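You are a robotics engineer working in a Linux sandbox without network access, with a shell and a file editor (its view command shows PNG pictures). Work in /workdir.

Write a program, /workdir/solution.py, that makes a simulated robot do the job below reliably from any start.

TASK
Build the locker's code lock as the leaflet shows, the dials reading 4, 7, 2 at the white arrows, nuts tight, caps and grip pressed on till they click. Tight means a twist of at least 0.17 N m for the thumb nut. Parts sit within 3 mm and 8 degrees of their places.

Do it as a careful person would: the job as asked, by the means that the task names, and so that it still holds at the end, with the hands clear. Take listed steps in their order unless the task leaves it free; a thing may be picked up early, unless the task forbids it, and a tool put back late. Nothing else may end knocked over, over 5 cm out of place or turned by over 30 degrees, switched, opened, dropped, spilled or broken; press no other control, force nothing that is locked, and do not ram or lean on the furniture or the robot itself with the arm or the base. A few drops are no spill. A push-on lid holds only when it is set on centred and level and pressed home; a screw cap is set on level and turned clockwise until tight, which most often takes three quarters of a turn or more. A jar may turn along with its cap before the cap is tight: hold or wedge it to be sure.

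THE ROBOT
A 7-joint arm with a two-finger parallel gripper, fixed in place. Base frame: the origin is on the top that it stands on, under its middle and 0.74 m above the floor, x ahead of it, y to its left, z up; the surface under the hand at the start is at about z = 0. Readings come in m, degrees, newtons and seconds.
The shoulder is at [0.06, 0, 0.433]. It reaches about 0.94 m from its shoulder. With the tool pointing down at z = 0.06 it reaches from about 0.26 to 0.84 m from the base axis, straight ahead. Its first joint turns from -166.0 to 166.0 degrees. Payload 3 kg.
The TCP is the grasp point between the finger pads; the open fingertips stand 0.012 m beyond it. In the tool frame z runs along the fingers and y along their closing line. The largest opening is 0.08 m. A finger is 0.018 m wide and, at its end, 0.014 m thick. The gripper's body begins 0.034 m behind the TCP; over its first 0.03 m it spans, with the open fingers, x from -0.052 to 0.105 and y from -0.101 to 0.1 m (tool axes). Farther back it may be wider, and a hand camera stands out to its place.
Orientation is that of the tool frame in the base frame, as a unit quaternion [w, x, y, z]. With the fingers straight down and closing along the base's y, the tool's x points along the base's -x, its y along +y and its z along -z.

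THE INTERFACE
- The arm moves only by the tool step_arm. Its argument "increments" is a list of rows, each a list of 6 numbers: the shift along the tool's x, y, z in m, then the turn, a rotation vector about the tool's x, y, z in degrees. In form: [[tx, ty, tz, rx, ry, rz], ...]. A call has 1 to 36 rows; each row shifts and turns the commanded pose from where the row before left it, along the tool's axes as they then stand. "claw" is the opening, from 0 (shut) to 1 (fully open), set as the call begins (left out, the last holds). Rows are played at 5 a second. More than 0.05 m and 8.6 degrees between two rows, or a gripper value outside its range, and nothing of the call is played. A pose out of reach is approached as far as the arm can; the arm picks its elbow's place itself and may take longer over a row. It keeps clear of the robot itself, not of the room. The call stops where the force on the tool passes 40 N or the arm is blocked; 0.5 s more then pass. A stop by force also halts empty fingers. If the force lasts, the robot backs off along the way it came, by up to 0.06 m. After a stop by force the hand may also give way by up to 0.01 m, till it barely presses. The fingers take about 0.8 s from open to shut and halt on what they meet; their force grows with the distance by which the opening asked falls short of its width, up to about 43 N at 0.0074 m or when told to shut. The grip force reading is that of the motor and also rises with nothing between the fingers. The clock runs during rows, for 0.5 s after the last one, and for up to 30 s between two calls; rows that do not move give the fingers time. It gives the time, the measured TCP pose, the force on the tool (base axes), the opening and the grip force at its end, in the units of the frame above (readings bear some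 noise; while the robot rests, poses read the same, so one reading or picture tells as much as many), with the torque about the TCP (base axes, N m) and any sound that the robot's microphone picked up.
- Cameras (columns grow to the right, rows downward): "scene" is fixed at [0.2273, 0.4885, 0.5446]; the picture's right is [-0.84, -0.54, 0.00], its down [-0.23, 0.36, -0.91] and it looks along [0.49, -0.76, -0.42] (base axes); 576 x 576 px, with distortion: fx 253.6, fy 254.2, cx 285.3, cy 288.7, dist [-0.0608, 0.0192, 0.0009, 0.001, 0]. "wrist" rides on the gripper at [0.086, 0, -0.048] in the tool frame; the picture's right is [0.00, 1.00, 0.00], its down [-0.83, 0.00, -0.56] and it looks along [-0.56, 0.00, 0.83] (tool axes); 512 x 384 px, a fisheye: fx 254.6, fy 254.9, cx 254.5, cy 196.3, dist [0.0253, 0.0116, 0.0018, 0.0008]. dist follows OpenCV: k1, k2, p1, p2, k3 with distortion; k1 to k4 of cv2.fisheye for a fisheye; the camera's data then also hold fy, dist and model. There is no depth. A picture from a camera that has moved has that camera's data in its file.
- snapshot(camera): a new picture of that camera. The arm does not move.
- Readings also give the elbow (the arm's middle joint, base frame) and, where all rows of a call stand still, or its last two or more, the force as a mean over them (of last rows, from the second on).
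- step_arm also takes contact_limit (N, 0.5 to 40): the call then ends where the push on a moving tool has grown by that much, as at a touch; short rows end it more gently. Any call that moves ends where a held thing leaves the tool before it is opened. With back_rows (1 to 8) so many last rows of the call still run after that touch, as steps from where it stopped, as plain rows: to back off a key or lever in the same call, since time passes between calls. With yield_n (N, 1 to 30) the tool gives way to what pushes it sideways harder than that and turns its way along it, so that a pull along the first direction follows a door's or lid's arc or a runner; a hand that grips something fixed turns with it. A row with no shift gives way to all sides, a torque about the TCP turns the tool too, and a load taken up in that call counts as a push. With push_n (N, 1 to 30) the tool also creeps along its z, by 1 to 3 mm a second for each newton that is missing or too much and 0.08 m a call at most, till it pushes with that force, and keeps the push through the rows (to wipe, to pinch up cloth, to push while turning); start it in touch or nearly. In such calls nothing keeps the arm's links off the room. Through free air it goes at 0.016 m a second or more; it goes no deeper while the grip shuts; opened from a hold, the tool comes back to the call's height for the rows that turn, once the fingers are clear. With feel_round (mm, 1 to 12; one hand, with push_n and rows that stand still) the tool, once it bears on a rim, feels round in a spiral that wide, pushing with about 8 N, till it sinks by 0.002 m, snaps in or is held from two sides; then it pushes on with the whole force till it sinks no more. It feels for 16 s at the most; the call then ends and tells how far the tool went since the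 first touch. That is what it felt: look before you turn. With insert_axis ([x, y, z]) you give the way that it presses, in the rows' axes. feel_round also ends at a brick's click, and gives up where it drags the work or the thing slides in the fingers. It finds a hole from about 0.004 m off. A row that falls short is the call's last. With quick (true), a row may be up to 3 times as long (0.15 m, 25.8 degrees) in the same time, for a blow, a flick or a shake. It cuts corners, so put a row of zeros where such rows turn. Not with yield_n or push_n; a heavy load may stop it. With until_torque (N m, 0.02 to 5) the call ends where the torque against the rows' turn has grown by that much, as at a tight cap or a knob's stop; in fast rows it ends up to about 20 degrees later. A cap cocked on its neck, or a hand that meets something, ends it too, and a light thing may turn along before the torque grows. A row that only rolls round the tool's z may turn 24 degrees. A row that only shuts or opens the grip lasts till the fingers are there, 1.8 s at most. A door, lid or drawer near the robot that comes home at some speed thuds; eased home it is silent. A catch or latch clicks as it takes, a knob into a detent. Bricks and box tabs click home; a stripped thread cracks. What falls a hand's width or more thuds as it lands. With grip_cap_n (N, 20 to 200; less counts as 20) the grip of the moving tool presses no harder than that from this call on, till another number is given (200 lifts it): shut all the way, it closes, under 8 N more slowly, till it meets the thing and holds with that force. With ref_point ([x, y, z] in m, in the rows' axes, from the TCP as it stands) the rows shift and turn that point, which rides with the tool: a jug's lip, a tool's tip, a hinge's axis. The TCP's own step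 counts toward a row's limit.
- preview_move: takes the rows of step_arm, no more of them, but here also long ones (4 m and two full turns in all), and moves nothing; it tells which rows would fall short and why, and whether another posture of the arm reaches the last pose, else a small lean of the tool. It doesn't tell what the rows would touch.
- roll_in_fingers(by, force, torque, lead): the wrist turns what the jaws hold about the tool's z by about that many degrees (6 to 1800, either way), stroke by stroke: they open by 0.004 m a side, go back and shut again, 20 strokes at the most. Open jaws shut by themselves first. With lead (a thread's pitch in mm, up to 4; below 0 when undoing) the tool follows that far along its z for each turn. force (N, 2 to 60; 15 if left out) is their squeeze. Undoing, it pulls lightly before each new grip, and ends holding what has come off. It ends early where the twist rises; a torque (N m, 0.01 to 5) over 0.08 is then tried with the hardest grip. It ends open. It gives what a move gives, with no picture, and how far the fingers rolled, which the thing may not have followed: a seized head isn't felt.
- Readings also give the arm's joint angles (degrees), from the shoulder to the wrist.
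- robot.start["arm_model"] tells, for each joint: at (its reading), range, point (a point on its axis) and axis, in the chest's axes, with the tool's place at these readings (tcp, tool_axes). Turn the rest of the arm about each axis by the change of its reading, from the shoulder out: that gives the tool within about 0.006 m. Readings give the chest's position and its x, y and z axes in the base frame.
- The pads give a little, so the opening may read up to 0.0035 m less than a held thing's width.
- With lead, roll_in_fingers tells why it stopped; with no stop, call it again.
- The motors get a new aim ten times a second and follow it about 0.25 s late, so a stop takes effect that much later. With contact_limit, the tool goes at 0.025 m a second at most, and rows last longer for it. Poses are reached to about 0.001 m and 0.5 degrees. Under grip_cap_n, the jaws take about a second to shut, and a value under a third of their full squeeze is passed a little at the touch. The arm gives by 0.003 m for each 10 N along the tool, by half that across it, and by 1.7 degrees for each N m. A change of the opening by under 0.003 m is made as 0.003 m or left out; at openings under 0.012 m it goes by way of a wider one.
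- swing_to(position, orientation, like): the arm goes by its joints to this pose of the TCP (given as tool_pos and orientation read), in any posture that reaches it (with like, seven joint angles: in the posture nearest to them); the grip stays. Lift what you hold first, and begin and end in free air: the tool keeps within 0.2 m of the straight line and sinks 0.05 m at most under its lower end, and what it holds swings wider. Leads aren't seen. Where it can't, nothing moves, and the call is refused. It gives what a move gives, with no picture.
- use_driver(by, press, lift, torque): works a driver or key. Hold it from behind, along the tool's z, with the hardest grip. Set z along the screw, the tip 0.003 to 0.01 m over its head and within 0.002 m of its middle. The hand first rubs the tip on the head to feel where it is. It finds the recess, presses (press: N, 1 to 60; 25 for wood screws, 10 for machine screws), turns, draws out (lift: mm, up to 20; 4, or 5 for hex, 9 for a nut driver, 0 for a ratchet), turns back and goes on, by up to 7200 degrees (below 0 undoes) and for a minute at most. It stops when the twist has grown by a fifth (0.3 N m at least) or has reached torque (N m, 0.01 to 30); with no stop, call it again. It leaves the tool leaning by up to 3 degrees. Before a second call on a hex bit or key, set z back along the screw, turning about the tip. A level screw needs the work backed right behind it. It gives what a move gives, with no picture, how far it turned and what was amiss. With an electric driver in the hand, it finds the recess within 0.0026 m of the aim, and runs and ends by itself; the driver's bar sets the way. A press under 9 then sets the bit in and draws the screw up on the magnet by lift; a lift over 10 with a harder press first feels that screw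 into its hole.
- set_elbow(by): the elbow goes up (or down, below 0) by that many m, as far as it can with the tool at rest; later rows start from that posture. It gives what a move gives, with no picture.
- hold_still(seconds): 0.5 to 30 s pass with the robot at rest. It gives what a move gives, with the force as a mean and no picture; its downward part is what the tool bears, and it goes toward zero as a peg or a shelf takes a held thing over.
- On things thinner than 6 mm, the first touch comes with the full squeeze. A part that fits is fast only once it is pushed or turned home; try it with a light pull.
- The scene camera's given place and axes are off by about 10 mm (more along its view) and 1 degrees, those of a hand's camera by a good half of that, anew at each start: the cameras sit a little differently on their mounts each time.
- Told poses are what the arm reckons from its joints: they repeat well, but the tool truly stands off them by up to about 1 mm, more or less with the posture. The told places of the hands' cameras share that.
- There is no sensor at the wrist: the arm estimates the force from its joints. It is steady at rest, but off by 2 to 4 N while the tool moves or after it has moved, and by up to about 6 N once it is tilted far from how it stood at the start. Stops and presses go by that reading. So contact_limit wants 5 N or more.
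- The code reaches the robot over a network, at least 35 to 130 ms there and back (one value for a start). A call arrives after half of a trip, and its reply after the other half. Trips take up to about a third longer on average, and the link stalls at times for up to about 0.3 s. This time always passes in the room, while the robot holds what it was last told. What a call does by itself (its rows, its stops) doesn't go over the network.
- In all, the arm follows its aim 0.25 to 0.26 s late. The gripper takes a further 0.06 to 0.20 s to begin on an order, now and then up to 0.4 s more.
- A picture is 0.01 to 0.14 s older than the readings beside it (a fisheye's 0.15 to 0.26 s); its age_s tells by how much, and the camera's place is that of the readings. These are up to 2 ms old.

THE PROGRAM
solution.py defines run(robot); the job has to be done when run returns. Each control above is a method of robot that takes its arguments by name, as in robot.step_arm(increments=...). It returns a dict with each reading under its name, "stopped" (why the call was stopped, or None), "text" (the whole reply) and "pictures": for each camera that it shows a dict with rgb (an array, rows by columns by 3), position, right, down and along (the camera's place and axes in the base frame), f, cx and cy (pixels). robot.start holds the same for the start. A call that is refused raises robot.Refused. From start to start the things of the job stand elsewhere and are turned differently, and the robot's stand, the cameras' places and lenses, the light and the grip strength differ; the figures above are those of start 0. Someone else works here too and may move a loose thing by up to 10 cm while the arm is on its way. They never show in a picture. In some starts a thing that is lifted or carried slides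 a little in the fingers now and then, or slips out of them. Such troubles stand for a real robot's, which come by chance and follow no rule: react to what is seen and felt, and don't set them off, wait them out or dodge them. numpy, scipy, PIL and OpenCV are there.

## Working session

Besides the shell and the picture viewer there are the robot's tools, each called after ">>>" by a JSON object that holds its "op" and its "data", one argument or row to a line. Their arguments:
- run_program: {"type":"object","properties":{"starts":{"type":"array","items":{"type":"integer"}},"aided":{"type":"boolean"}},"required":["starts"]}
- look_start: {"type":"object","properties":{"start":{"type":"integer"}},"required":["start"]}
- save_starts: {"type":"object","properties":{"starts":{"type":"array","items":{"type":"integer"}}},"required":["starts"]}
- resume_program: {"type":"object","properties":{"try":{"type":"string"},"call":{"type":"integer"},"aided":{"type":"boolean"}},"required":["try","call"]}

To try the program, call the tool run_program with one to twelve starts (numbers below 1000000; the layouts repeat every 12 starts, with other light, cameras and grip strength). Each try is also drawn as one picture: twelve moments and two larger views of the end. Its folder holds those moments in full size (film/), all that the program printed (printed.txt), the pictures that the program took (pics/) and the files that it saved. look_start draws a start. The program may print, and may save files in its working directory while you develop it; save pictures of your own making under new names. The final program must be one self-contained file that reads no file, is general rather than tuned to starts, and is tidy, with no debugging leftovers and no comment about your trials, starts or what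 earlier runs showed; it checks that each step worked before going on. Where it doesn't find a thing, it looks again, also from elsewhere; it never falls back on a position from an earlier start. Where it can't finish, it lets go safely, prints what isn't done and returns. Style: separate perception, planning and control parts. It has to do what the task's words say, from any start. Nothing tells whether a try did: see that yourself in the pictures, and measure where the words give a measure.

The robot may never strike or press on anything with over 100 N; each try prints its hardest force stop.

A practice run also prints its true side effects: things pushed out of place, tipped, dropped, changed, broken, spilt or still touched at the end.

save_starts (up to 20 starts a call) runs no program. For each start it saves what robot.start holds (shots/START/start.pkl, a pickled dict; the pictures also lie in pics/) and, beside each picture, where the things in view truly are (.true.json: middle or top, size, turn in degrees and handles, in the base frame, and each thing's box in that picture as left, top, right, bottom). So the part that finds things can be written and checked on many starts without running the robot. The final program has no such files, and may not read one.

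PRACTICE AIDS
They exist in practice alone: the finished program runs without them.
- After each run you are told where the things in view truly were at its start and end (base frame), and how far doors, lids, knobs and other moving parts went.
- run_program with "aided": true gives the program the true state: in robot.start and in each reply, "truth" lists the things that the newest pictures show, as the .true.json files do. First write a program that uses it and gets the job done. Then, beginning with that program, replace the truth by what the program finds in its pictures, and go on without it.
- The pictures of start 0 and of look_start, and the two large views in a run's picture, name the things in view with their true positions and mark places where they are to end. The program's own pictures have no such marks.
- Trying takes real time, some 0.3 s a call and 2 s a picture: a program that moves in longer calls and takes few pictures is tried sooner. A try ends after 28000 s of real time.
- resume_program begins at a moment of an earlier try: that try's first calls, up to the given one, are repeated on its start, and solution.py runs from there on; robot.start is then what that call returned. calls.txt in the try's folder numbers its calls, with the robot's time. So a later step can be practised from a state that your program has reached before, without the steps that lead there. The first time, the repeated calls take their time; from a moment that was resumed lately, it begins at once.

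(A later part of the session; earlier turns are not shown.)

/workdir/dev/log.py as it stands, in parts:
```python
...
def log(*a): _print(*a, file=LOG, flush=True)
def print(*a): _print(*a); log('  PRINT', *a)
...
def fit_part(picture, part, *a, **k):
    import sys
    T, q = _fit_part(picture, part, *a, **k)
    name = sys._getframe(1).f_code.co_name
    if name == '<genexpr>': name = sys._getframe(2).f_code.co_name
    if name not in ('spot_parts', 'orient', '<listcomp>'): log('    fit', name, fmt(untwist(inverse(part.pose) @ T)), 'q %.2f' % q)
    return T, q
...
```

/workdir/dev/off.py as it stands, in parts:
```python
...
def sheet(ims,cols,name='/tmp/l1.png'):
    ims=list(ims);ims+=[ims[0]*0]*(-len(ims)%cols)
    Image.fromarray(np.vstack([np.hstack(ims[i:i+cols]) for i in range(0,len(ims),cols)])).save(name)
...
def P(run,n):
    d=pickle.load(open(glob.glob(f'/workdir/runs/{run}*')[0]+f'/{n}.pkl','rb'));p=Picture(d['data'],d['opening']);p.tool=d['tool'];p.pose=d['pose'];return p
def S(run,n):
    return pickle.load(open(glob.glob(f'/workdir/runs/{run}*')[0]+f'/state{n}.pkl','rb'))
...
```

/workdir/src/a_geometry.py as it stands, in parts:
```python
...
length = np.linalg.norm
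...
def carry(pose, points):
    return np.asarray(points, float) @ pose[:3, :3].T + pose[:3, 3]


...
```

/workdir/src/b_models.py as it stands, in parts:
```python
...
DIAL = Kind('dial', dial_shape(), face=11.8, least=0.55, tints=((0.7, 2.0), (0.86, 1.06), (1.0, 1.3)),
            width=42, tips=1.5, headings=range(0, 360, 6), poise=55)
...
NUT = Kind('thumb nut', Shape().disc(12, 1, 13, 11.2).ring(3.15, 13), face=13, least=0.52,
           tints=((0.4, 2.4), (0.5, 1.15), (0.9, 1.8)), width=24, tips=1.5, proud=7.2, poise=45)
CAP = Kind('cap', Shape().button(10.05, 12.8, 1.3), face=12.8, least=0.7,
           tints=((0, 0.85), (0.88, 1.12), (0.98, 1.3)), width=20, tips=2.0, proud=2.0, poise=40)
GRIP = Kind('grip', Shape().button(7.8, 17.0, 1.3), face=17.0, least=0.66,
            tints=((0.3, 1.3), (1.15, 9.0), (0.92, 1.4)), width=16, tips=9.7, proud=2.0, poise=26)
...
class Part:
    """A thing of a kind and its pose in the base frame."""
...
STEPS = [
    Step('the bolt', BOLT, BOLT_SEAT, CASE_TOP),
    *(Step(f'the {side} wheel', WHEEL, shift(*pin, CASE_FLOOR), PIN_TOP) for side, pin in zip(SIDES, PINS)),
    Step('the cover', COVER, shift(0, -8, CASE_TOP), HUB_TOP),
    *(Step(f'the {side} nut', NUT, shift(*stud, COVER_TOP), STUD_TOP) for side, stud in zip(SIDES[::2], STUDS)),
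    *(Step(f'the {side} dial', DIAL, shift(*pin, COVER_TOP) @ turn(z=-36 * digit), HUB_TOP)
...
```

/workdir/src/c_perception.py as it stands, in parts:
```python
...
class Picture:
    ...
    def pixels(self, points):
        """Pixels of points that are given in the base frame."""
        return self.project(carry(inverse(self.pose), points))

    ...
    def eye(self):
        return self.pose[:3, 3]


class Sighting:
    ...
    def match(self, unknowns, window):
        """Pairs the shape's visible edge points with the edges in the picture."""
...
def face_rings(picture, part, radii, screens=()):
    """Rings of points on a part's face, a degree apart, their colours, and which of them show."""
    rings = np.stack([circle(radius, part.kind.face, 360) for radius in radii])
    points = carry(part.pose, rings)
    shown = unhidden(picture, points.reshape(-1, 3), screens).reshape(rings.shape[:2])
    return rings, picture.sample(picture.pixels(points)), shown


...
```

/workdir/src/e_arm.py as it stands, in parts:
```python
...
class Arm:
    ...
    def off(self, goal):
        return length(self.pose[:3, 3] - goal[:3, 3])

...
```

```bash
cd /workdir && cat src/c_perception.py
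```

```text
# ============================================================================ perception

class Picture:
    """A picture, its lens, and the pose of its camera in the base frame."""

    def __init__(self, data, opening=None):
        self.data = data
        self.opening = opening
        self.told = shift(*(1000 * np.array(data['position'])))
        self.told[:3, :3] = Rotation.from_matrix(np.c_[data['right'], data['down'], data['along']]).as_matrix()
        self.pose = self.told
        self.tool = None
        self.image = cv2.GaussianBlur(np.float32(data['rgb']), (0, 0), 0.7)
        steps = length(self.image[:, 1:] - self.image[:, :-1], axis=2)
        self.grain = max(float(np.median(steps)), 1.0)

    def project(self, points):
        """Pixels of points that are given in the camera's frame."""
        data, k = self.data, self.data['dist']
        x, y, z = np.moveaxis(points, -1, 0)
        if data['model'] == 'fisheye':
            across = np.maximum(np.hypot(x, y), 1e-9)
            angle = np.arctan2(across, z)
            scale = angle * np.polyval([*k[::-1], 1], angle ** 2) / across
            u, v = x * scale, y * scale
        else:
            x, y = x / np.maximum(z, 1e-3), y / np.maximum(z, 1e-3)
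            r2 = np.minimum(x * x + y * y, 9)
            scale = np.polyval([k[4], k[1], k[0], 1], r2)
            u = x * scale + 2 * k[2] * x * y + k[3] * (r2 + 2 * x * x)
            v = y * scale + 2 * k[3] * x * y + k[2] * (r2 + 2 * y * y)
        return np.stack([data['f'] * u + data['cx'], data['fy'] * v + data['cy']], -1)

    def pixels(self, points):
        """Pixels of points that are given in the base frame."""
        return self.project(carry(inverse(self.pose), points))

    def covers(self, pixels):
        rows, columns = self.image.shape[:2]
        u, v = np.moveaxis(pixels, -1, 0)
        inside = (u > 3) & (u < columns - 4) & (v > 3) & (v < rows - 4)
        if self.data['model'] == 'fisheye':
            inside &= (np.hypot(u - columns / 2, v - rows / 2) < 0.54 * columns) & (v < 0.93 * rows)
        return inside

    def sample(self, pixels):
        pixels = np.clip(pixels, -9, 9999).astype(np.float32)
        return cv2.remap(self.image, pixels[..., 0], pixels[..., 1], cv2.INTER_CUBIC, borderMode=cv2.BORDER_REPLICATE)

    def shows(self, points):
        """Which points of the base frame lie in the picture, clear of the fingers."""
        shown = self.covers(self.pixels(points))
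        if self.tool is not None:
            in_tool = inverse(self.tool)
            shown &= ~finger_shape(self.opening).hides(carry(in_tool, self.eye), carry(in_tool, points), 1.5)
        return shown

    def colours(self, points):
        """The colours at those points of the base frame that show."""
        points = points[self.shows(points)]
        return self.sample(self.pixels(points)[None])[0] if len(points) else np.zeros((0, 3))

    def plan(self, frame, box, step):
        """The picture laid onto a box in the frame's x, y plane, and where that is valid."""
        x, y = np.meshgrid(np.arange(box[0], box[1], step), np.arange(box[2], box[3], step))
        points = carry(frame, np.stack([x, y, np.zeros_like(x)], -1))
        return self.sample(self.pixels(points)), self.shows(points.reshape(-1, 3)).reshape(x.shape)

    def edge_near(self, pixels, normals, window):
        """How far along its normal the likeliest edge lies from each pixel, and how clear it is."""
        offsets = np.arange(-window - 0.75, window + 0.76, 0.25)
        probes = pixels[:, None] + offsets[None, :, None] * normals[:, None]
        sideways = np.c_[-normals[:, 1], normals[:, 0]][:, None]
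        profile = sum(self.sample(probes + side * sideways) for side in (-1, 0, 1)) / 3
        slope = length(profile[:, 4:] - profile[:, :-4], axis=2)
        offsets = offsets[3:-3]
        before, middle, after = slope[:, :-2], slope[:, 1:-1], slope[:, 2:]
        merit = np.where((middle >= before) & (middle > after), np.sqrt(middle), 0) * np.exp(-(offsets / window) ** 2)
        best = np.arange(len(pixels)), merit.argmax(1)
        bend = np.minimum(before[best] - 2 * middle[best] + after[best], -1e-6)
        offset = offsets[best[1]] + 0.25 * np.clip(0.5 * (before[best] - after[best]) / bend, -1, 1)
        clarity = np.clip((middle[best] / self.grain - 1.2) / 3, 0, 1)
        return offset, np.where(merit[best] > 0, clarity, 0)

    @property
    def eye(self):
        return self.pose[:3, 3]


class Sighting:
    """A shape in a picture; placing gives its pose in the camera's frame for the unknowns."""

    def __init__(self, picture, shape, placing, screens=()):
        self.picture, self.shape, self.placing = picture, shape, placing
        self.screens = [(other, inverse(pose) @ picture.pose) for other, pose in screens]

    def match(self, unknowns, window):
        """Pairs the shape's visible edge points with the edges in the picture."""
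        pose = self.placing(unknowns)
        points, tangents = self.shape.edges(inverse(pose)[:3, 3])
        in_camera = carry(pose, points)
        pixels = self.picture.project(in_camera)
        along = self.picture.project(carry(pose, points + 0.1 * tangents)) - pixels
        seen = self.picture.covers(pixels) & (length(along, axis=1) > 0.01)
        for other, camera in self.screens:
            seen &= ~other.hides(camera[:3, 3], carry(camera, in_camera), 0.6)
        self.points = points[seen]
        self.normals = np.c_[-along[seen, 1], along[seen, 0]] / length(along[seen], axis=1)[:, None]
        offsets, self.clarity = np.zeros((2, 0))
        if seen.any():
            offsets, self.clarity = self.picture.edge_near(pixels[seen], self.normals, window)
        self.found = pixels[seen] + offsets[:, None] * self.normals

    def misses(self, unknowns):
        pixels = self.picture.project(carry(self.placing(unknowns), self.points))
        return ((pixels - self.found) * self.normals).sum(1)

    def quality(self, unknowns):
        """The share of the visible edges that the picture bears out."""
        self.match(unknowns, 2.0)
        return float((self.clarity * np.exp(-self.misses(unknowns) ** 2 / 1.2)).sum() / max(len(self.points), 25))


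def align(sightings, spreads, windows):
    """The unknowns, expected near zero within their spreads, that lay the shapes on their edges."""
    spreads = np.array(spreads, float)
    unknowns = np.zeros(len(spreads))
    for window in windows:
        for sighting in sightings:
            sighting.match(unknowns, window)

        def misses(values):
            return np.concatenate([sighting.misses(values) for sighting in sightings])

        now = misses(unknowns)
        slopes = np.stack([(misses(unknowns + nudge) - now) * 1e3 for nudge in np.eye(len(spreads)) * 1e-3], 1)
        trust = np.concatenate([sighting.clarity for sighting in sightings])
        step = np.zeros(len(spreads))
        for _ in range(8):
            weights = trust / (1 + ((now + slopes @ step) / max(0.45, window / 4)) ** 2)
            step = np.linalg.solve(slopes.T @ (slopes * weights[:, None]) + np.diag(spreads ** -2),
                                   -slopes.T @ (weights * now) - unknowns / spreads ** 2)
        unknowns = unknowns + step
    return unknowns


def finger_screen(picture):
    return [(finger_shape(picture.opening), picture.tool)]


def refine(pictures, shape, pose, spreads, windows=(4, 3, 2, 1.5, 1.5), screens=(), pivot=None):
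    """A shape's pose fitted to wrist pictures, and the fit's quality; spreads go with the axes of the pivot's frame."""
    pivot = pose if pivot is None else pivot
    in_pivot = inverse(pivot) @ pose
    sightings = [Sighting(picture, shape, lambda values, seen=inverse(picture.pose) @ pivot: seen @ twist(values) @ in_pivot,
                          finger_screen(picture) + list(screens)) for picture in pictures]
    unknowns = align(sightings, spreads, windows)
    return pivot @ twist(unknowns) @ in_pivot, np.mean([sighting.quality(unknowns) for sighting in sightings])


def correlate(image, kernel):
    return cv2.filter2D(image, -1, np.float32(kernel), borderType=cv2.BORDER_CONSTANT)


def peaks(scores, count, spacing, least):
    """Rows and columns of the highest scores that stand apart."""
    scores = scores.copy()
    for _ in range(count):
        row, column = np.unravel_index(scores.argmax(), scores.shape)
        if scores[row, column] < least:
            return
        yield row, column
        cv2.circle(scores, (int(column), int(row)), int(spacing), -1.0, -1)


def search_outlines(picture, outlines, frame, box, step, count):
    """Where in the frame's plane flat outlines match the picture's edges.

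    An outline is a pose, which is returned shifted to each place found, with points and tangents in the plane.
    """
    reach = int(max(length(points[:, :2], axis=1).max() for _, points, _ in outlines) / step) + 2
    image, valid = picture.plan(frame, np.array(box) + reach * step * np.array([-1, 1, -1, 1]), step)
    image = cv2.GaussianBlur(image, (0, 0), 0.7)
    dx, dy = (cv2.Sobel(image, -1, *order, scale=1 / 8) for order in ((1, 0), (0, 1)))
    norm = valid / ((dx * dx + dy * dy).sum(2) + (2.0 * picture.grain) ** 2)
    fields = np.float32((dx * dx - dy * dy).sum(2) * norm), np.float32(2 * (dx * dy).sum(2) * norm)
    scores = []
    for _, points, tangents in outlines:
        cells = tuple(np.rint(points[:, 1::-1] / step).astype(int).T + reach)
        doubled = 2 * np.arctan2(tangents[:, 0], -tangents[:, 1])
        score = 0
        for field, weights in zip(fields, (np.cos(doubled), np.sin(doubled))):
            kernel = np.zeros((2 * reach + 1,) * 2)
            np.add.at(kernel, cells, weights / len(points))
            score = score + correlate(field, kernel)[reach:-reach, reach:-reach]
        scores.append(score)
    scores = np.array(scores)
    return [frame @ shift(box[0] + column * step, box[2] + row * step) @ outlines[scores[:, row, column].argmax()][0]
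            for row, column in peaks(scores.max(0), count, 10 / step, 0.15)]


def unhidden(picture, points, screens):
    """Which points show in the picture, clear of the fingers and the screens."""
    shown = picture.shows(points)
    for shape, pose in screens:
        shown &= ~shape.hides(carry(inverse(pose), picture.eye), carry(inverse(pose), points), 0.5)
    return shown


def bare_board(picture, board, screens):
    """Points of the work board that show in the picture."""
    points = carry(board, grid(BOARD[0] + 8, BOARD[1], BOARD[2] + 8, BOARD[3], 15))
    return points[unhidden(picture, points, screens)]


def in_view(picture, part, screens):
    """Whether the part shows nearly whole, and from near and high enough to be judged."""
    sight = picture.eye - part.place
    shown = unhidden(picture, carry(part.pose, part.kind.swatch), screens).mean()
    return length(sight) < 380 and sight[2] > 0.66 * length(sight) and shown > 0.85


def coloured_right(picture, part, ground):
    """Whether the part's face has its kind's colour, set against the board's points nearby."""
    apart = length(ground - part.place, axis=1)
    nearby = ground[np.argsort(np.where(apart > min(part.kind.radius, 40) + 8, apart, np.inf))[:80]]
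    probes = part.kind.swatch if tilt_of(part.pose) < 15 else part.kind.core
    face, board = picture.colours(carry(part.pose, probes)), picture.colours(nearby)
    if min(len(face), len(board)) < 10:
        return False
    red, green, blue = (np.median(face, 0) + 1) / (np.median(board, 0) + 1)
    tint = (red + green + blue) / 3, red / green, blue / green
    return all(low <= value <= high for value, (low, high) in zip(tint, part.kind.tints))


def shows_bore(picture, part):
    """Whether the middle of the part's face is much darker than the rest."""
    bore, face = (picture.sample(picture.pixels(carry(part.pose, circle(radius, part.kind.face)))[None])
                  for radius in (1.2, 7.5))
    return bore.mean() < 0.6 * np.median(face)


def looks_right(picture, part, ground):
    return coloured_right(picture, part, ground) and (part.kind is not NUT or shows_bore(picture, part))


def fit_part(picture, part, screens, spreads=(3, 3, 0.05, 0.01, 0.01)):
    """A part's pose fitted to the picture and the fit's quality; a doubtful fit is begun again nearby."""
    spreads = (*spreads, 3 if part.kind.long else 0.001)
    scale = picture.data['f'] / length(picture.eye - part.place)
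    windows = (1.5 + 2.5 * scale, 1.5 + 1.5 * scale, 1.5 + 0.7 * scale, 1.5, 1.5)
    pose, quality = refine([picture], part.kind.shape, part.pose, spreads, windows, screens)
    if 0.36 < quality < part.kind.least + 0.12:
        fits = [refine([picture], part.kind.shape, shift(*offset) @ pose, spreads, windows[2:], screens)
                for offset in circle(2.2, 0, 5)]
        return max((pose, quality), *fits, key=lambda fit: fit[1])
    return pose, quality


def fit_standing(picture, part, screens, board):
    """A part's pose and the fit's quality in a slanted picture, which tells its height; a long part may lie on battens or not."""
    poses = [part.pose] + [at_height(part.pose, board[2, 3] + rest) for rest in part.kind.rests if part.kind.long]
    return max((fit_part(picture, Part(part.kind, pose), screens, (0.25, 0.25, 2, 0.01, 0.01)) for pose in poses),
               key=lambda fit: fit[1])


def fit_bolt(picture, bolt, screens):
    """The pose of the bolt in the open case; where that is unclear, the pose given."""
    pose, quality = refine([picture], BOLT.shape, bolt, (1, 1, 0.05, 0.01, 0.01, 1), screens=screens)
    return pose if quality > BOLT.least else bolt


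def fit_post(picture, bolt, screens):
    """The pose of the bolt under the cover, by the top of its post; where that is unclear, the pose given."""
    post = Shape(0.6).barrel(3.5, POST_SHOULDER, POST_TOP, 1, POST)
    pose, quality = max((refine([picture], post, bolt @ shift(y=slide), (1, 1.5, 0.01, 0.001, 0.001, 0.001), screens=screens)
                         for slide in (-2, 0, 2)), key=lambda fit: fit[1])
    return pose if quality > 0.45 and length(pose[:3, 3] - bolt[:3, 3]) < 4 else bolt


def fit_held(picture, kind, held):
    """A part's pose in the tool's frame and the fit's quality. It may have sunk between the pads or, seldom, swung."""
    pads = picture.tool @ shift(z=6)
    gripped = inverse(pads) @ picture.tool @ held

    def best(depths, swings):
        spreads = (0.12, 0.15, 2 if any(depths) else 0.15, 0.1, 3 if any(swings) else 0.2, 0.001 if kind.round else 1)
        return max((refine([picture], kind.shape, pads @ shift(z=depth) @ turn(y=swing) @ gripped, spreads, pivot=pads)
                    for depth in depths for swing in swings), key=lambda fit: fit[1])

    pose, quality = best([0], [0])
    for swings, enough in (([0], 0.9), ([0, -10, 10], kind.least)):
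        if quality < enough:
            pose, quality = max((pose, quality), best(range(0, 16, 3), swings), key=lambda fit: fit[1] + 0.08 * (fit[0] is pose))
    return inverse(picture.tool) @ pose, quality


def guess_long(picture, kind, level, box, attitudes=(np.eye(4),)):
    """Poses on a level at which the outline of a long part's face matches the picture, in any turn."""
    edges = (abs(kind.shape.points[:, 2] - kind.face) < 1) & (abs(kind.shape.tangents[:, 2]) < 0.1)
    poses = [turn(z=yaw) @ shift(z=-kind.face) @ attitude for yaw in range(0, 360, 4) for attitude in attitudes]
    outlines = [(pose, carry(pose, kind.shape.points[edges]), kind.shape.tangents[edges] @ pose[:3, :3].T) for pose in poses]
    return search_outlines(picture, outlines, level @ shift(z=kind.face), box, 3.0, 4)


def guess_small(picture, kind, level, box, attitudes=(np.eye(4),)):
    """Poses on a level at which a small part matches the picture, sought tile by tile as it looks there."""
    def outline(pose, eye):
        points, tangents = kind.shape.edges(carry(inverse(pose), eye))
        starts, ends = (eye + (ray - eye) * (eye[2] / (eye[2] - ray[:, 2:]))
                        for ray in (carry(pose, points), carry(pose, points + 0.1 * tangents)))
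        return pose, starts, ends - starts

    plane = level @ shift(z=kind.face)
    tile = 0.3 * carry(inverse(plane), picture.eye)[2]
    poses = []
    for middle in grid(box[0] + tile / 2, box[1] + tile / 2, box[2] + tile / 2, box[3] + tile / 2, tile):
        eye = carry(inverse(plane), picture.eye) - middle
        if length(eye[:2]) < 1.3 * eye[2] and picture.shows(carry(plane, middle + circle(tile / 2, 0, 4))).any():
            poses += search_outlines(picture, [outline(shift(z=-kind.face) @ attitude, eye) for attitude in attitudes],
                                     plane @ shift(*middle), tile * np.array([-0.5, 0.5, -0.5, 0.5]), 1.2, 3)
    return poses


def spot_parts(picture, board, box, screens, known):
    """The parts that stand upright in a box of the board's frame; the known ones are tried first."""
    ground, found = bare_board(picture, board, screens), []

    def likely(part):
        x, y, _ = carry(inverse(board), part.place)
        return (box[0] < x < box[1] and box[2] < y < box[3] and in_view(picture, part, screens)
                and not any(map(part.overlaps, found)))

    for group in ((COVER, BOLT, WHEEL, DIAL), (NUT, CAP, GRIP)):
        guesses = [Part(kind, pose) for kind in group for rest in kind.rests
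                   for pose in (guess_long if kind.long else guess_small)(picture, kind, board @ shift(z=rest), box)]
        guesses = [part for part in guesses if likely(part) and coloured_right(picture, part, ground)]
        fits = [(part, *fit_part(picture, Part(DIAL, read_dial(picture, part)[0]) if part.kind is DIAL else part, screens))
                for part in (*known, *guesses) if part.kind in group]
        for guess, pose, quality in sorted(fits, key=lambda fit: -fit[2] - 0.05 * (fit[0] in known)):
            part = Part(guess.kind, pose)
            if quality > part.kind.least and (likely(part) or guess in known and not any(map(part.overlaps, found))):
                if guess in known and quality > 0.8 or looks_right(picture, part, ground):
                    found.append(part)
    return found


def fallen_attitudes(kind):
    """Poses on a level in which a part may lie after a fall; a long part's turn is left open."""
    if kind.long:
        turns = [turn(y=tilt) for tilt in (0, 12, -12, 24, -24)]
    else:
        turns = [np.eye(4)] + [turn(z=yaw) @ turn(y=tilt) for tilt, step in ((35, 45), (kind.lying, 20))
                               for yaw in range(0, 360, step)]
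    return [grounded(kind, pose @ shift(z=-kind.height / 2), 0) for pose in turns]


def fit_fallen(pictures, part, screens):
    """A part fitted to the pictures with all its freedom, and the fit's quality."""
    windows = (9, 7, 5, 4, 3, 2, 1.5) if part.kind.long else (5, 4, 3, 2, 1.5)
    pose, quality = refine(pictures, part.kind.shape, part.pose, (4, 4, 3, 10, 10, 10), windows, screens, shift(*part.middle))
    return Part(part.kind, pose), quality


def rests_on(part, solids, slack):
    """Whether the part touches one of the solids, each a shape and its pose, without sinking into them."""
    def gaps(points):
        return np.min([shape.distance(carry(inverse(pose) @ part.pose, points)) for shape, pose in solids], 0)

    return gaps(part.kind.hull).min() < 3 + slack and (gaps(part.kind.core) < -slack).mean() < 0.2


def spot_fallen(pictures, kind, board, box, screens, others):
    """A part of a kind that lies anyhow, on or beside the others, in a box of the board's frame; or None."""
    first, attitudes = pictures[0], fallen_attitudes(kind)
    ground = bare_board(first, board, screens)
    solids = [(GROUND, board)] + [(other.kind.shape, other.pose) for other in others]

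    def likely(part, slack):
        return (unhidden(first, carry(part.pose, kind.swatch), screens).mean() > 0.4
                and coloured_right(first, part, ground) and rests_on(part, solids, slack))

    def ranked(parts, slack):
        fits = [fit_fallen(pictures, part, screens) for part in parts if likely(part, 7)]
        return sorted((fit for fit in fits if likely(fit[0], slack)), key=lambda fit: -fit[1])

    def along_sight(part):
        sight = first.eye - part.middle
        return [Part(kind, shift(*sight * lift / sight[2]) @ part.pose) for lift in (-8, -4, 0, 4, 8)]

    def turned(part):
        return [Part(kind, shift(*part.middle - Part(kind, pose).middle) @ pose) for pose in attitudes if not kind.long]

    guess = guess_long if kind.long else guess_small
    fits = ranked([Part(kind, pose) for level in np.arange(-BOARD_TOP, PIN_TOP + 1, 12)
                   for pose in guess(first, kind, board @ shift(z=level), box, attitudes)], 4)
    for count, variants in ((10, along_sight), (1, turned), (3, along_sight)):
        fits = ranked([part for part, _ in fits[:4]] + [other for part, _ in fits[:count] for other in variants(part)], 1.5)
    return fits[0][0] if fits and fits[0][1] > 0.6 else None


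def upside_down(pictures, part):
    """Whether a dial's digits, or the bore of a cap or the grip, show at the wrong end of the part."""
    radii, marked_end = ((13, 15.5, 18), 1) if part.kind is DIAL else ((1.0, 5.2), -1)
    doubt = 0.0
    for picture, (end, pose) in itertools.product(pictures, ((1, part.pose), (-1, flipped(part.kind, part.pose)))):
        sight = carry(inverse(pose), picture.eye) - (0, 0, part.kind.face)
        if sight[2] > 0.25 * length(sight):
            dark, light = np.percentile(face_rings(picture, Part(part.kind, pose), radii)[1].mean(2), (12, 75))
            doubt += end * marked_end * (dark / light - 0.7)
    return part.kind in (DIAL, CAP, GRIP) and doubt > 0


def spot_door(picture, box):
    """The likeliest pose of the door in a box of the base frame, by its teal plate, with a score."""
    step, reach = 4.0, 44
    image, valid = picture.plan(shift(z=28), box, step)
    red, green, blue = np.moveaxis(image, -1, 0)
    teal = np.float32(np.clip(((green + blue) / 2 - red) / (image.mean(2) + 10) * 4 - 0.4, 0, 1) * valid)
    x, y = np.meshgrid(*[np.arange(-reach, reach + 1) * step] * 2)
    best = (-1.0, None)
    for yaw in range(0, 360, 5):
        u, v, _ = np.moveaxis(carry(turn(z=-yaw), np.stack([x, y, 0 * x], -1)), -1, 0)
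        plate, around = (abs(u) < 130) & (abs(v) < 75), (abs(u) < 150) & (abs(v) < 95)
        grey = ((abs(u) < 108) & (abs(v + 7) < 30)) | ((abs(u) < 45) & (abs(v - 50) < 9))
        areas = plate & ~grey, grey, around & ~plate
        scores = correlate(teal, sum(weight * area / area.sum() for weight, area in zip((1, -0.4, -0.8), areas)))
        row, column = np.unravel_index(scores.argmax(), scores.shape)
        if scores[row, column] > best[0]:
            best = scores[row, column], shift(box[0] + column * step, box[2] + row * step, BOARD_TOP) @ turn(z=yaw)
    return best[1], float(best[0])


def calibrate(pictures, door, mount):
    """The door's pose and the camera's pose in the tool's frame, from views of door and fingers.

    The door is held at the height given until the fingers have been found.
    """
    def mount_at(values):
        return mount @ twist(values[:6])

    def door_at(values):
        return door @ twist([*values[6:9], 0, 0, values[9]])

    for windows, with_fingers, height_spread in (((14, 11, 9, 7, 5, 4, 3), False, 0.01), ((9, 7, 6, 5, 4, 3), True, 0.05),
                                                 ((3, 2, 1.5, 1.5), True, 5)):
        doors, fingers = [], []
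        for picture in pictures:
            picture.pose = picture.tool @ mount
            doors.append(Sighting(picture, DOOR.shape,
                                  lambda values, tool=picture.tool: inverse(tool @ mount_at(values)) @ door_at(values),
                                  finger_screen(picture)))
            fingers.append(Sighting(picture, finger_shape(picture.opening), lambda values: inverse(mount_at(values))))
        unknowns = align(doors + fingers * with_fingers, [5, 5, 5, 1, 1, 1, 10, 10, height_spread, 3], windows)
        quality = min(np.median([sighting.quality(unknowns) for sighting in group]) for group in (doors, fingers))
        door, mount = door_at(unknowns), mount_at(unknowns)
    return door, mount, quality


@functools.cache
def dial_face(step):
    """A drawing of the dial's digits, ink as one, as seen from above with y along the rows."""
    size = int(44 / step)
    face = np.zeros((size, size), np.float32)
    for digit in range(10):
        glyph = np.zeros((90, 80), np.uint8)
        cv2.putText(glyph, str(digit), (10, 75), cv2.FONT_HERSHEY_SIMPLEX, 2.6, 255, 9)
        left, top, width, height = cv2.boundingRect(glyph)
        scale = 7.7 / height
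        to_dial = turn(z=36 * digit) @ shift(y=-15.6) @ np.diag([scale * 0.92, -scale, 1, 1])
        to_face = shift(22 / step, 22 / step) @ np.diag([1 / step, 1 / step, 1, 1]) @ to_dial
        warp = (to_face @ shift(-left - width / 2, -top - height / 2))[:2, [0, 1, 3]]
        face += cv2.warpAffine(cv2.GaussianBlur(np.float32(glyph) / 255, (0, 0), 4), warp, (size, size))
    return face


def best_turn(seen, shown, model):
    """The turn that lays rings of a model on the rings seen, and by how much it beats any other."""
    seen = (seen - ((seen * shown).sum(1) / np.maximum(shown.sum(1), 1))[:, None]) * shown
    model = model - model.mean(1, keepdims=True)
    scores = np.fft.irfft(np.fft.rfft(seen) * np.conj(np.fft.rfft(model))).sum(0)
    scores /= length(seen) * length(model) * np.sqrt(shown.mean()) + 1e-6
    best = int(scores.argmax())
    return best, scores[best] - scores[abs(wrap(np.arange(360) - best)) > 25].max()


def face_rings(picture, part, radii, screens=()):
    """Rings of points on a part's face, a degree apart, their colours, and which of them show."""
    rings = np.stack([circle(radius, part.kind.face, 360) for radius in radii])
    points = carry(part.pose, rings)
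    shown = unhidden(picture, points.reshape(-1, 3), screens).reshape(rings.shape[:2])
    return rings, picture.sample(picture.pixels(points)), shown


def read_dial(picture, part):
    """The dial's pose turned to match its digits, and by how much that beats any other reading."""
    step = 0.25
    rings, colours, shown = face_rings(picture, part, np.arange(11.5, 20, 0.5))
    cells = np.float32((rings + 22) / step)
    model = cv2.remap(dial_face(step), cells[..., 0], cells[..., 1], cv2.INTER_LINEAR)
    light = colours.mean(2)
    nearby = cv2.blur(np.tile(light * shown, 3), (45, 99)) / (cv2.blur(np.tile(1.0 * shown, 3), (45, 99)) + 1e-6)
    yaw, margin = best_turn(1 - light / np.maximum(nearby[:, 360:720], 1), shown, model)
    return part.pose @ turn(z=yaw), margin


def find_notch(picture, part):
    """The wheel's pose turned to match its notch, and by how much that beats any other turn."""
    hub = Shape().barrel(8, 8, WHEEL.height), part.pose
    rings, colours, shown = face_rings(picture, part, np.arange(11.5, 15.6, 0.5), [hub])
    yellow = np.log(np.maximum(colours[..., :2].mean(2) - colours[..., 2], 0) + 0.15 * colours.mean())
    metal = 1.0 * ((abs(rings[..., 0]) > 4.1) | (rings[..., 1] > 0))
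    seen, model = (np.roll(ring, -3, 1) - np.roll(ring, 3, 1) for ring in (yellow, metal))
    yaw, margin = best_turn(seen, shown, model)
    return part.pose @ turn(z=yaw), margin


def orient(picture, part, screens):
    """The pose of a wheel or dial that is seen from above, with its turn, or None if that isn't sure."""
    read, least = (read_dial, 0.06) if part.kind is DIAL else (find_notch, 0.15)
    rough, _ = read(picture, part)
    pose, margin = read(picture, Part(part.kind, fit_part(picture, Part(part.kind, rough), screens)[0]))
    return pose if margin > least else None


def locate_door(picture, box, screens=()):
    """The door's pose in a wrist picture, sought in a box of the base frame, or None."""
    rough, _ = spot_door(picture, box)
    fits = [refine([picture], DOOR.shape, rough @ turn(z=yaw), (15, 15, 3, 0.5, 0.5, 4), (9, 7, 5, 4, 3, 2, 1.5),
                   [(shape, rough @ turn(z=yaw) @ seat) for shape, seat in screens]) for yaw in (0, 180)]
    pose, quality = max(fits, key=lambda fit: fit[1])
    return shift(*pose[:2, 3], BOARD_TOP) @ turn(z=yaw_of(pose)) if quality > 0.6 else None


class Eyes:
    """Takes pictures, and puts right what the robot tells of its hand camera's place."""

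    def __init__(self, robot):
        self.robot = robot
        self.mounts = []
        self.correction = np.eye(4)

    def overview(self):
        return Picture(self.robot.snapshot(camera='scene')['pictures']['scene'])

    def look(self, tool, opening):
        picture = Picture(self.robot.snapshot(camera='wrist')['pictures']['wrist'], opening)
        self.mounts.append(inverse(tool) @ picture.told)
        picture.tool = picture.told @ inverse(np.mean(self.mounts, 0))
        picture.pose = picture.told @ self.correction
        return picture

    def calibrate(self, pictures, door):
        """Finds the camera's true place from views of the door. Returns the door's pose, or None."""
        told = np.mean(self.mounts, 0)
        for picture in pictures:
            picture.tool = picture.told @ inverse(told)
        for lift in (0, 5, -5, 10, -10):
            pose, mount, quality = calibrate(pictures, shift(z=lift) @ door, told)
            if quality > 0.68:
                self.correction = inverse(told) @ mount
                return pose
        return None
```

```bash
cd /workdir && grep -n "STEP 5" -A 22 runs/032_start50/log.txt | cut -c1-200 | head -50; grep -n "STEP 6" -A 16 runs/032_start50/log.txt | cut -c1-200 | head -40
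```

```text
232:STEP 5 the left nut call~439 t 1762.3
233-  pic 105 inspect c441 J 40 45 -7 106 3 44 -14
234-  pic 106 grasp c445 J 31 41 0 129 1 10 59
235-    fit fit_standing 0.2 -0.1 0.1 0.0 0.0 0.0 q 0.84
236-    sink 6.0 err -0.0 0.1 0.1 F -0.5 0.4 2.0 
237-  pic 107 aim c451 J 1 38 16 125 -29 20 -20
238-    held -0.1 -0.0 13.6 change -0.1 -0.0 -0.2 -0.0 0.0 0.0 q 0.94
239-    see_door 0.6 0.0 0.1 -0.0 -0.0 0.0 q 0.93
240-    sink 6.0 err 0.6 0.0 13.6 F 0.5 1.4 1.9 stop
241-    sink 12.0 err 0.4 -0.4 13.2 F -1.9 0.8 0.6 stop
242-    sink 6.0 err -0.4 -0.0 13.4 F -1.1 2.0 1.9 stop
243-    sink 6.0 err -0.0 0.4 8.6 F 0.5 1.0 4.4 stop
244-  pic 108 screw_on c463 J -1 38 18 124 -31 21 -23
245-    see_door -0.2 -0.2 0.1 -0.0 0.0 0.1 q 0.92
246-    sink 6.0 err 0.3 0.4 0.5 F -1.8 1.2 3.5 
247-    rolls  at 565.0 185.8 65.3 J -16 48 31 120 -56 27 -107
248-    rolls 22.4/0.17 22.4/0.13 22.4/0.13 22.4/-0.10 at 564.4 185.2 64.9 J -17 48 31 120 -57 28 -106
249-    rolls 23.2/0.20 23.2/-0.03 23.2/-0.06 23.2/0.00 at 564.7 185.4 64.6 J -16 48 31 120 -56 28 -106
250-    rolls 22.4/0.01 22.4/-0.14 22.4/0.13 22.4/-0.09 at 564.0 185.3 65.0 J -17 48 31 120 -57 28 -106
251-    rolls 23.2/-0.04 23.2/0.09 23.2/0.08 23.2/0.10 at 564.4 185.6 64.8 J -17 49 32 120 -58 28 -106
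252-    rolls 22.4/0.03 22.4/-0.05 22.4/0.18 22.4/0.01 at 564.4 185.6 65.0 J -18 49 32 120 -58 28 -106
253-    rolls 23.2/0.04 23.2/0.03 23.2/0.08 23.2/0.15 at 564.3 185.4 64.9 J -18 49 32 120 -58 28 -106
254-    rolls 22.4/0.05 22.4/-0.01 22.4/0.09 22.4/0.06 at 564.9 186.0 65.2 J -18 49 32 120 -58 28 -106
265:STEP 6 the right nut call~559 t 1981.9
266-  pic 110 inspect c561 J 22 39 -12 131 -7 -3 -144
267-    gone ['dial(64 150 -0)'] new []
268-  pic 111 grasp c563 J 1 50 5 108 -10 23 -166
269-    fit fit_standing -0.1 -0.0 -0.3 -0.0 0.0 0.0 q 0.72
270-    sink 6.0 err 0.2 0.5 0.4 F -0.5 0.8 1.9 
271-  pic 112 aim c570 J 22 26 -4 152 46 2 -73
272-    held -0.0 -0.0 13.7 change -0.1 -0.1 -0.3 -0.0 0.0 0.0 q 0.74
273-    see_door -0.4 -0.0 0.0 -0.0 0.0 -0.1 q 0.91
274-    sink 6.0 err -0.3 -0.0 2.0 F 1.7 1.0 2.6 stop
275-  pic 113 screw_on c579 J 8 25 0 156 1 -1 -46
276-    see_door -0.1 0.1 0.0 -0.0 0.0 -0.0 q 0.94
277-    sink 6.0 err -0.4 0.4 0.4 F -0.9 0.3 2.7 
278-    rolls  at 429.8 49.2 65.3 J -0 32 -2 150 -49 -2 -106
279-    rolls 23.2/-0.02 23.2/0.06 23.2/0.09 23.2/-0.01 at 429.9 49.6 65.0 J 0 32 -2 150 -48 -2 -107
280-    rolls 22.4/0.02 22.4/0.03 22.4/0.22 22.4/0.13 at 429.8 49.5 65.1 J -1 32 -2 149 -50 -1 -105
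281-    rolls 23.2/0.04 23.2/0.07 23.2/0.16 23.2/0.05 at 430.1 49.5 65.0 J -1 32 -2 149 -50 -2 -105
--
303:STEP 6 the right nut call~739 t 2314.7
304-  pic 114 see_seated c743 J 10 17 -0 160 1 3 -144
305-    see_door 0.4 -0.5 0.0 0.0 -0.0 0.1 q 0.91
306-    fit see_seated -0.4 -0.1 1.2 0.0 -0.0 0.0 q 0.76
307-    fit see_seated -0.4 -0.0 -2.4 0.0 -0.0 0.0 q 0.76
308-    fit see_seated -0.2 -0.2 4.3 0.0 0.0 -0.0 q 0.46
309-  pic 115 screw_on c747 J 8 25 1 156 4 -1 -48
310-    see_door -0.7 -0.2 0.1 -0.0 0.0 -0.1 q 0.94
311-    sink 6.0 err -0.3 -0.5 0.1 F 1.7 2.5 1.9 
312-    rolls  at 430.3 49.4 64.7 J 1 32 -3 150 -46 -2 -108
313-    rolls 23.0/0.13 23.0/-0.04 23.0/0.04 23.0/0.00 at 430.6 49.5 64.9 J 1 32 -3 150 -46 -3 -108
314-    rolls 22.6/0.00 22.4/-0.13 22.4/-0.10 22.4/-0.02 at 430.2 49.2 65.1 J 1 32 -3 150 -47 -2 -108
315-    rolls 23.2/-0.14 23.2/0.08 23.2/-0.10 23.2/-0.08 at 429.7 49.5 64.3 J 2 32 -4 150 -47 -3 -107
316-    rolls 22.4/0.00 22.4/0.05 22.4/0.03 22.4/-0.02 at 430.0 49.3 64.7 J 1 32 -3 150 -47 -2 -108
317-    rolls 23.2/0.05 23.2/-0.10 23.2/-0.08 23.2/0.09 at 429.9 49.3 64.8 J 1 32 -3 150 -45 -2 -109
318-    rolls 22.4/0.02 22.4/-0.02 22.4/-0.01 22.4/-0.05 at 430.1 49.3 64.5 J 2 32 -4 150 -47 -3 -108
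319-    rolls 23.2/-0.04 23.2/-0.06 23.2/-0.01 23.2/-0.03 at 430.2 49.7 64.8 J 1 32 -3 150 -46 -2 -109
--
337:STEP 6 the right nut call~907 t 2624.0
338-  pic 116 see_seated c911 J 10 16 -0 160 2 4 -145
339-    see_door 0.1 0.0 -0.0 0.0 -0.0 0.1 q 0.90
340-    fit see_seated 0.1 0.0 0.4 0.0 -0.0 0.0 q 0.72
```

```bash
cd /workdir && cat > /tmp/v.py <<'E'
exec(open('/workdir/dev/off.py').read())
ims=[]
for n,at in ((105,None),(106,None),(107,None),(110,None),(111,None),(112,None)):
    p=P('032','p%d'%n)
    im=p.data['rgb']
    if n in (107,112): c=p.pixels(carry(p.tool,(0,0,0)))
    elif n in (106,111): c=p.pixels(carry(p.tool,(0,0,22)))
    else: c=np.array([256,190])
    M=np.array([[4,0,200-c[0]*4],[0,4,150-c[1]*4]],float)
    ims.append(cv2.warpAffine(im,M,(400,300),flags=cv2.INTER_CUBIC))
sheet(ims,3)
E
python3 /tmp/v.py
```

```text
(no output)
```

View /tmp/l1.png

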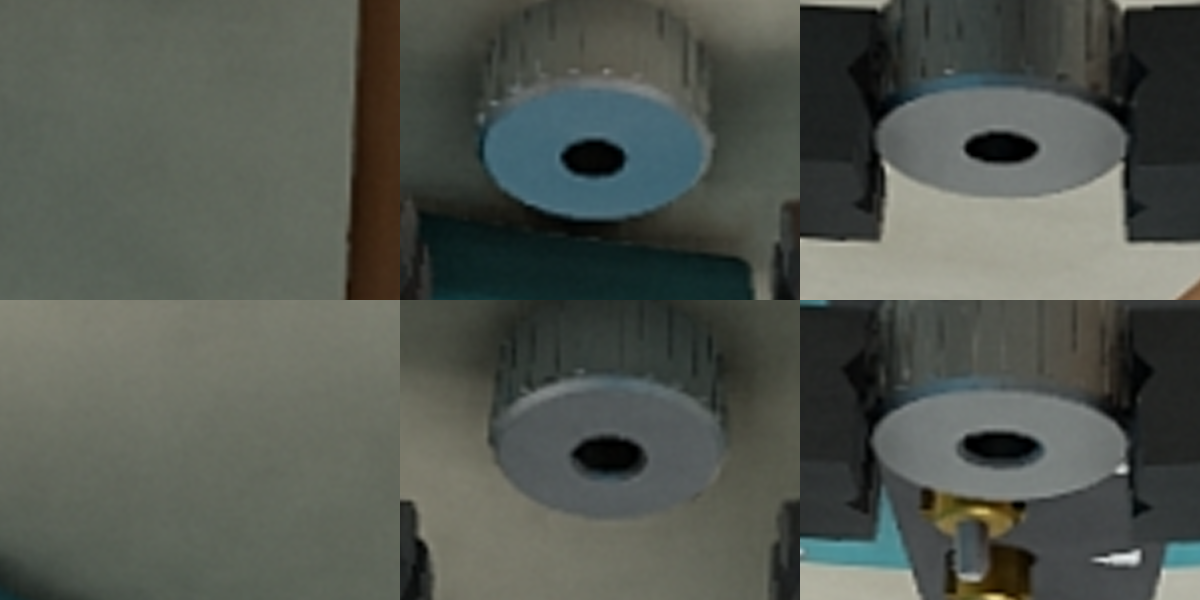

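```bash
cd /workdir && cat > /tmp/v.py <<'E'
exec(open('/workdir/dev/off.py').read())
import re
ims=[]
for run in sorted(glob.glob('runs/030*'))+sorted(glob.glob('runs/028*'))+['runs/032_start50']:
    name=run.split('/')[1]
    lines=open(run+'/log.txt').read().splitlines()
    step=None
    for l in lines:
        m=re.match(r'STEP (\d+)',l)
        if m: step=int(m.group(1))
        m=re.match(r'\s+pic (\d+) (inspect|grasp)',l)
        if m and step in (5,6):
            p=P(name,'p'+m.group(1)); st=S(name,step)
            board=st[2]
            nuts=[T for n,T in st[4] if n=='thumb nut']
            if not nuts: continue
            best=max((fit_part(p,Part(NUT,T),[]) for T in nuts if length(T[:3,3]-p.eye)<200),key=lambda f:f[1]-length(f[0][:3,3]-p.eye)/100,default=None)
            if best is None or best[1]<0.5: continue
            # centre on the bore
            pose,q=best
            radii=(1.2,2.6,3.0,3.3,3.6,3.9,4.2,4.6,5.5,7.5)
            _,c,_=face_rings(p,Part(NUT,pose),radii)
            g=c.mean(2).mean(1); 
            print(name,step,m.group(1),m.group(2),'q%.2f'%q,((g-g[0])/(g[-2]-g[0]))[1:-2].round(2), g[[0,-2]].round(0))
E
python3 /tmp/v.py | awk '$4=="inspect"' | cut -c1-140
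```

```text
030_start43 5 31 inspect q0.98 [0.13 0.4  0.66 0.86 0.97 1.01 1.01] [ 51. 219.]
030_start43 6 37 inspect q0.98 [0.15 0.42 0.66 0.86 0.96 1.   1.01] [ 52. 229.]
030_start44 5 34 inspect q0.97 [0.24 0.48 0.66 0.82 0.92 0.98 1.  ] [ 57. 188.]
030_start44 6 41 inspect q0.94 [0.27 0.5  0.69 0.83 0.93 0.98 1.  ] [ 54. 189.]
030_start46 5 42 inspect q0.87 [0.14 0.38 0.63 0.85 0.98 1.03 1.04] [ 50. 138.]
030_start46 6 47 inspect q0.99 [0.09 0.36 0.62 0.83 0.96 1.   1.01] [ 46. 207.]
030_start47 5 34 inspect q0.75 [0.27 0.48 0.65 0.79 0.89 0.96 0.99] [ 44. 137.]
030_start47 6 39 inspect q0.95 [0.26 0.5  0.68 0.83 0.93 0.98 1.  ] [ 43. 198.]
030_start48 5 38 inspect q0.99 [0.11 0.36 0.61 0.82 0.95 1.   1.  ] [ 40. 158.]
030_start48 6 44 inspect q0.99 [0.09 0.35 0.61 0.84 0.96 1.   1.  ] [ 46. 183.]
030_start49 5 33 inspect q0.96 [0.22 0.46 0.66 0.83 0.93 0.98 1.  ] [ 43. 182.]
030_start50 5 32 inspect q0.98 [0.01 0.26 0.57 0.84 0.98 1.02 1.01] [ 40. 162.]
030_start50 6 37 inspect q0.99 [0.03 0.29 0.6  0.86 1.   1.02 1.01] [ 51. 184.]
028_start40 5 32 inspect q0.98 [0.11 0.38 0.63 0.83 0.96 1.   1.01] [ 58. 224.]
028_start40 6 42 inspect q0.99 [0.11 0.37 0.62 0.83 0.95 1.   1.01] [ 58. 212.]
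028_start43 5 44 inspect q0.75 [0.13 0.4  0.64 0.84 0.96 1.   1.01] [ 42. 197.]
028_start43 5 45 inspect q0.76 [0.13 0.39 0.63 0.83 0.96 1.   1.01] [ 46. 202.]
028_start43 5 46 inspect q0.77 [0.12 0.39 0.64 0.84 0.96 1.   1.01] [ 52. 217.]
028_start43 5 47 inspect q0.76 [0.13 0.39 0.63 0.83 0.96 1.   1.01] [ 50. 219.]
028_start43 5 48 inspect q0.75 [0.11 0.38 0.64 0.84 0.97 1.01 1.01] [ 51. 229.]
028_start43 5 49 inspect q0.77 [0.15 0.41 0.65 0.85 0.96 1.   1.01] [ 55. 230.]
028_start43 5 50 inspect q0.77 [0.15 0.41 0.65 0.85 0.96 1.   1.01] [ 49. 212.]
028_start43 5 51 inspect q0.74 [0.14 0.41 0.65 0.85 0.97 1.01 1.01] [ 43. 218.]
028_start44 5 42 inspect q0.96 [0.22 0.46 0.66 0.81 0.92 0.97 1.  ] [ 59. 190.]
028_start44 6 49 inspect q0.95 [0.25 0.49 0.67 0.82 0.92 0.98 1.  ] [ 57. 191.]
028_start45 5 33 inspect q0.96 [0.11 0.37 0.61 0.82 0.95 1.   1.01] [ 35. 145.]
028_start45 6 42 inspect q0.99 [0.12 0.38 0.63 0.84 0.96 1.   1.01] [ 39. 152.]
032_start50 5 105 inspect q0.76 [0.09 0.4  0.68 0.89 1.   1.02 1.01] [13. 82.]
032_start50 6 110 inspect q0.82 [-0.    0.06  0.15  0.35  0.62  0.86  1.  ] [ 51. 188.]
```

```bash
cd /workdir && cat > /tmp/v.py <<'E'
exec(open('/workdir/dev/off.py').read())
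import re
res={}
for run in sorted(glob.glob('runs/030*'))+sorted(glob.glob('runs/028*'))+sorted(glob.glob('runs/023*'))+['runs/032_start50']:
    name=run.split('/')[1]
    lines=open(run+'/log.txt').read().splitlines()
    step=None
    for l in lines:
        m=re.match(r'STEP (\d+)',l)
        if m: step=int(m.group(1))
        m=re.match(r'\s+pic (\d+) (inspect)',l)
        if m and step is not None and STEPS[step].kind in (NUT,DIAL,CAP,GRIP):
            kind=STEPS[step].kind
            p=P(name,'p'+m.group(1)); st=S(name,step)
            nuts=[T for n,T in st[4] if n==kind.name]
            best=max((fit_part(p,Part(kind,T),[]) for T in nuts if length(T[:2,3]-p.eye[:2])<70),key=lambda f:f[1]-length(f[0][:3,3]-p.eye)/100,default=None)
            if best is None or best[1]<0.5: continue
            pose,q=best
            for radii in {NUT:((3.6,7.5),(3.75,7.5),(3.9,7.5)),DIAL:((13,15.5,18),)}.get(kind,((1.0,5.2),)):
                d,li=np.percentile(face_rings(p,Part(kind,pose),radii)[1].mean(2),(12,75))
                res.setdefault((kind.name,radii),[]).append(round(float(d/li),2))
for k,v in res.items(): print(k,sorted(v)[:8],sorted(v)[-5:],len(v))
E
python3 /tmp/v.py
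```

```text
('thumb nut', (3.6, 7.5)) [0.49, 0.77, 0.78, 0.78, 0.8, 0.81, 0.81, 0.82] [0.86, 0.87, 0.87, 0.89, 0.9] 39
('thumb nut', (3.75, 7.5)) [0.59, 0.73, 0.78, 0.8, 0.81, 0.83, 0.84, 0.85] [0.91, 0.92, 0.92, 0.95, 0.96] 39
('thumb nut', (3.9, 7.5)) [0.7, 0.72, 0.77, 0.81, 0.81, 0.83, 0.85, 0.85] [0.94, 0.94, 0.95, 0.96, 0.96] 39
('dial', (13, 15.5, 18)) [0.42, 0.43, 0.43, 0.44, 0.45, 0.47, 0.48, 0.49] [0.64, 0.64, 0.64, 0.67, 0.7] 46
('cap', (1.0, 5.2)) [0.85, 0.85, 0.89, 0.89, 0.9, 0.9, 0.9, 0.91] [0.96, 0.97, 0.97, 0.97, 0.97] 40
('grip', (1.0, 5.2)) [0.93, 0.95, 0.95, 0.95, 0.95, 0.96, 0.96, 0.97] [0.96, 0.97, 0.97, 0.97, 0.98] 11
```

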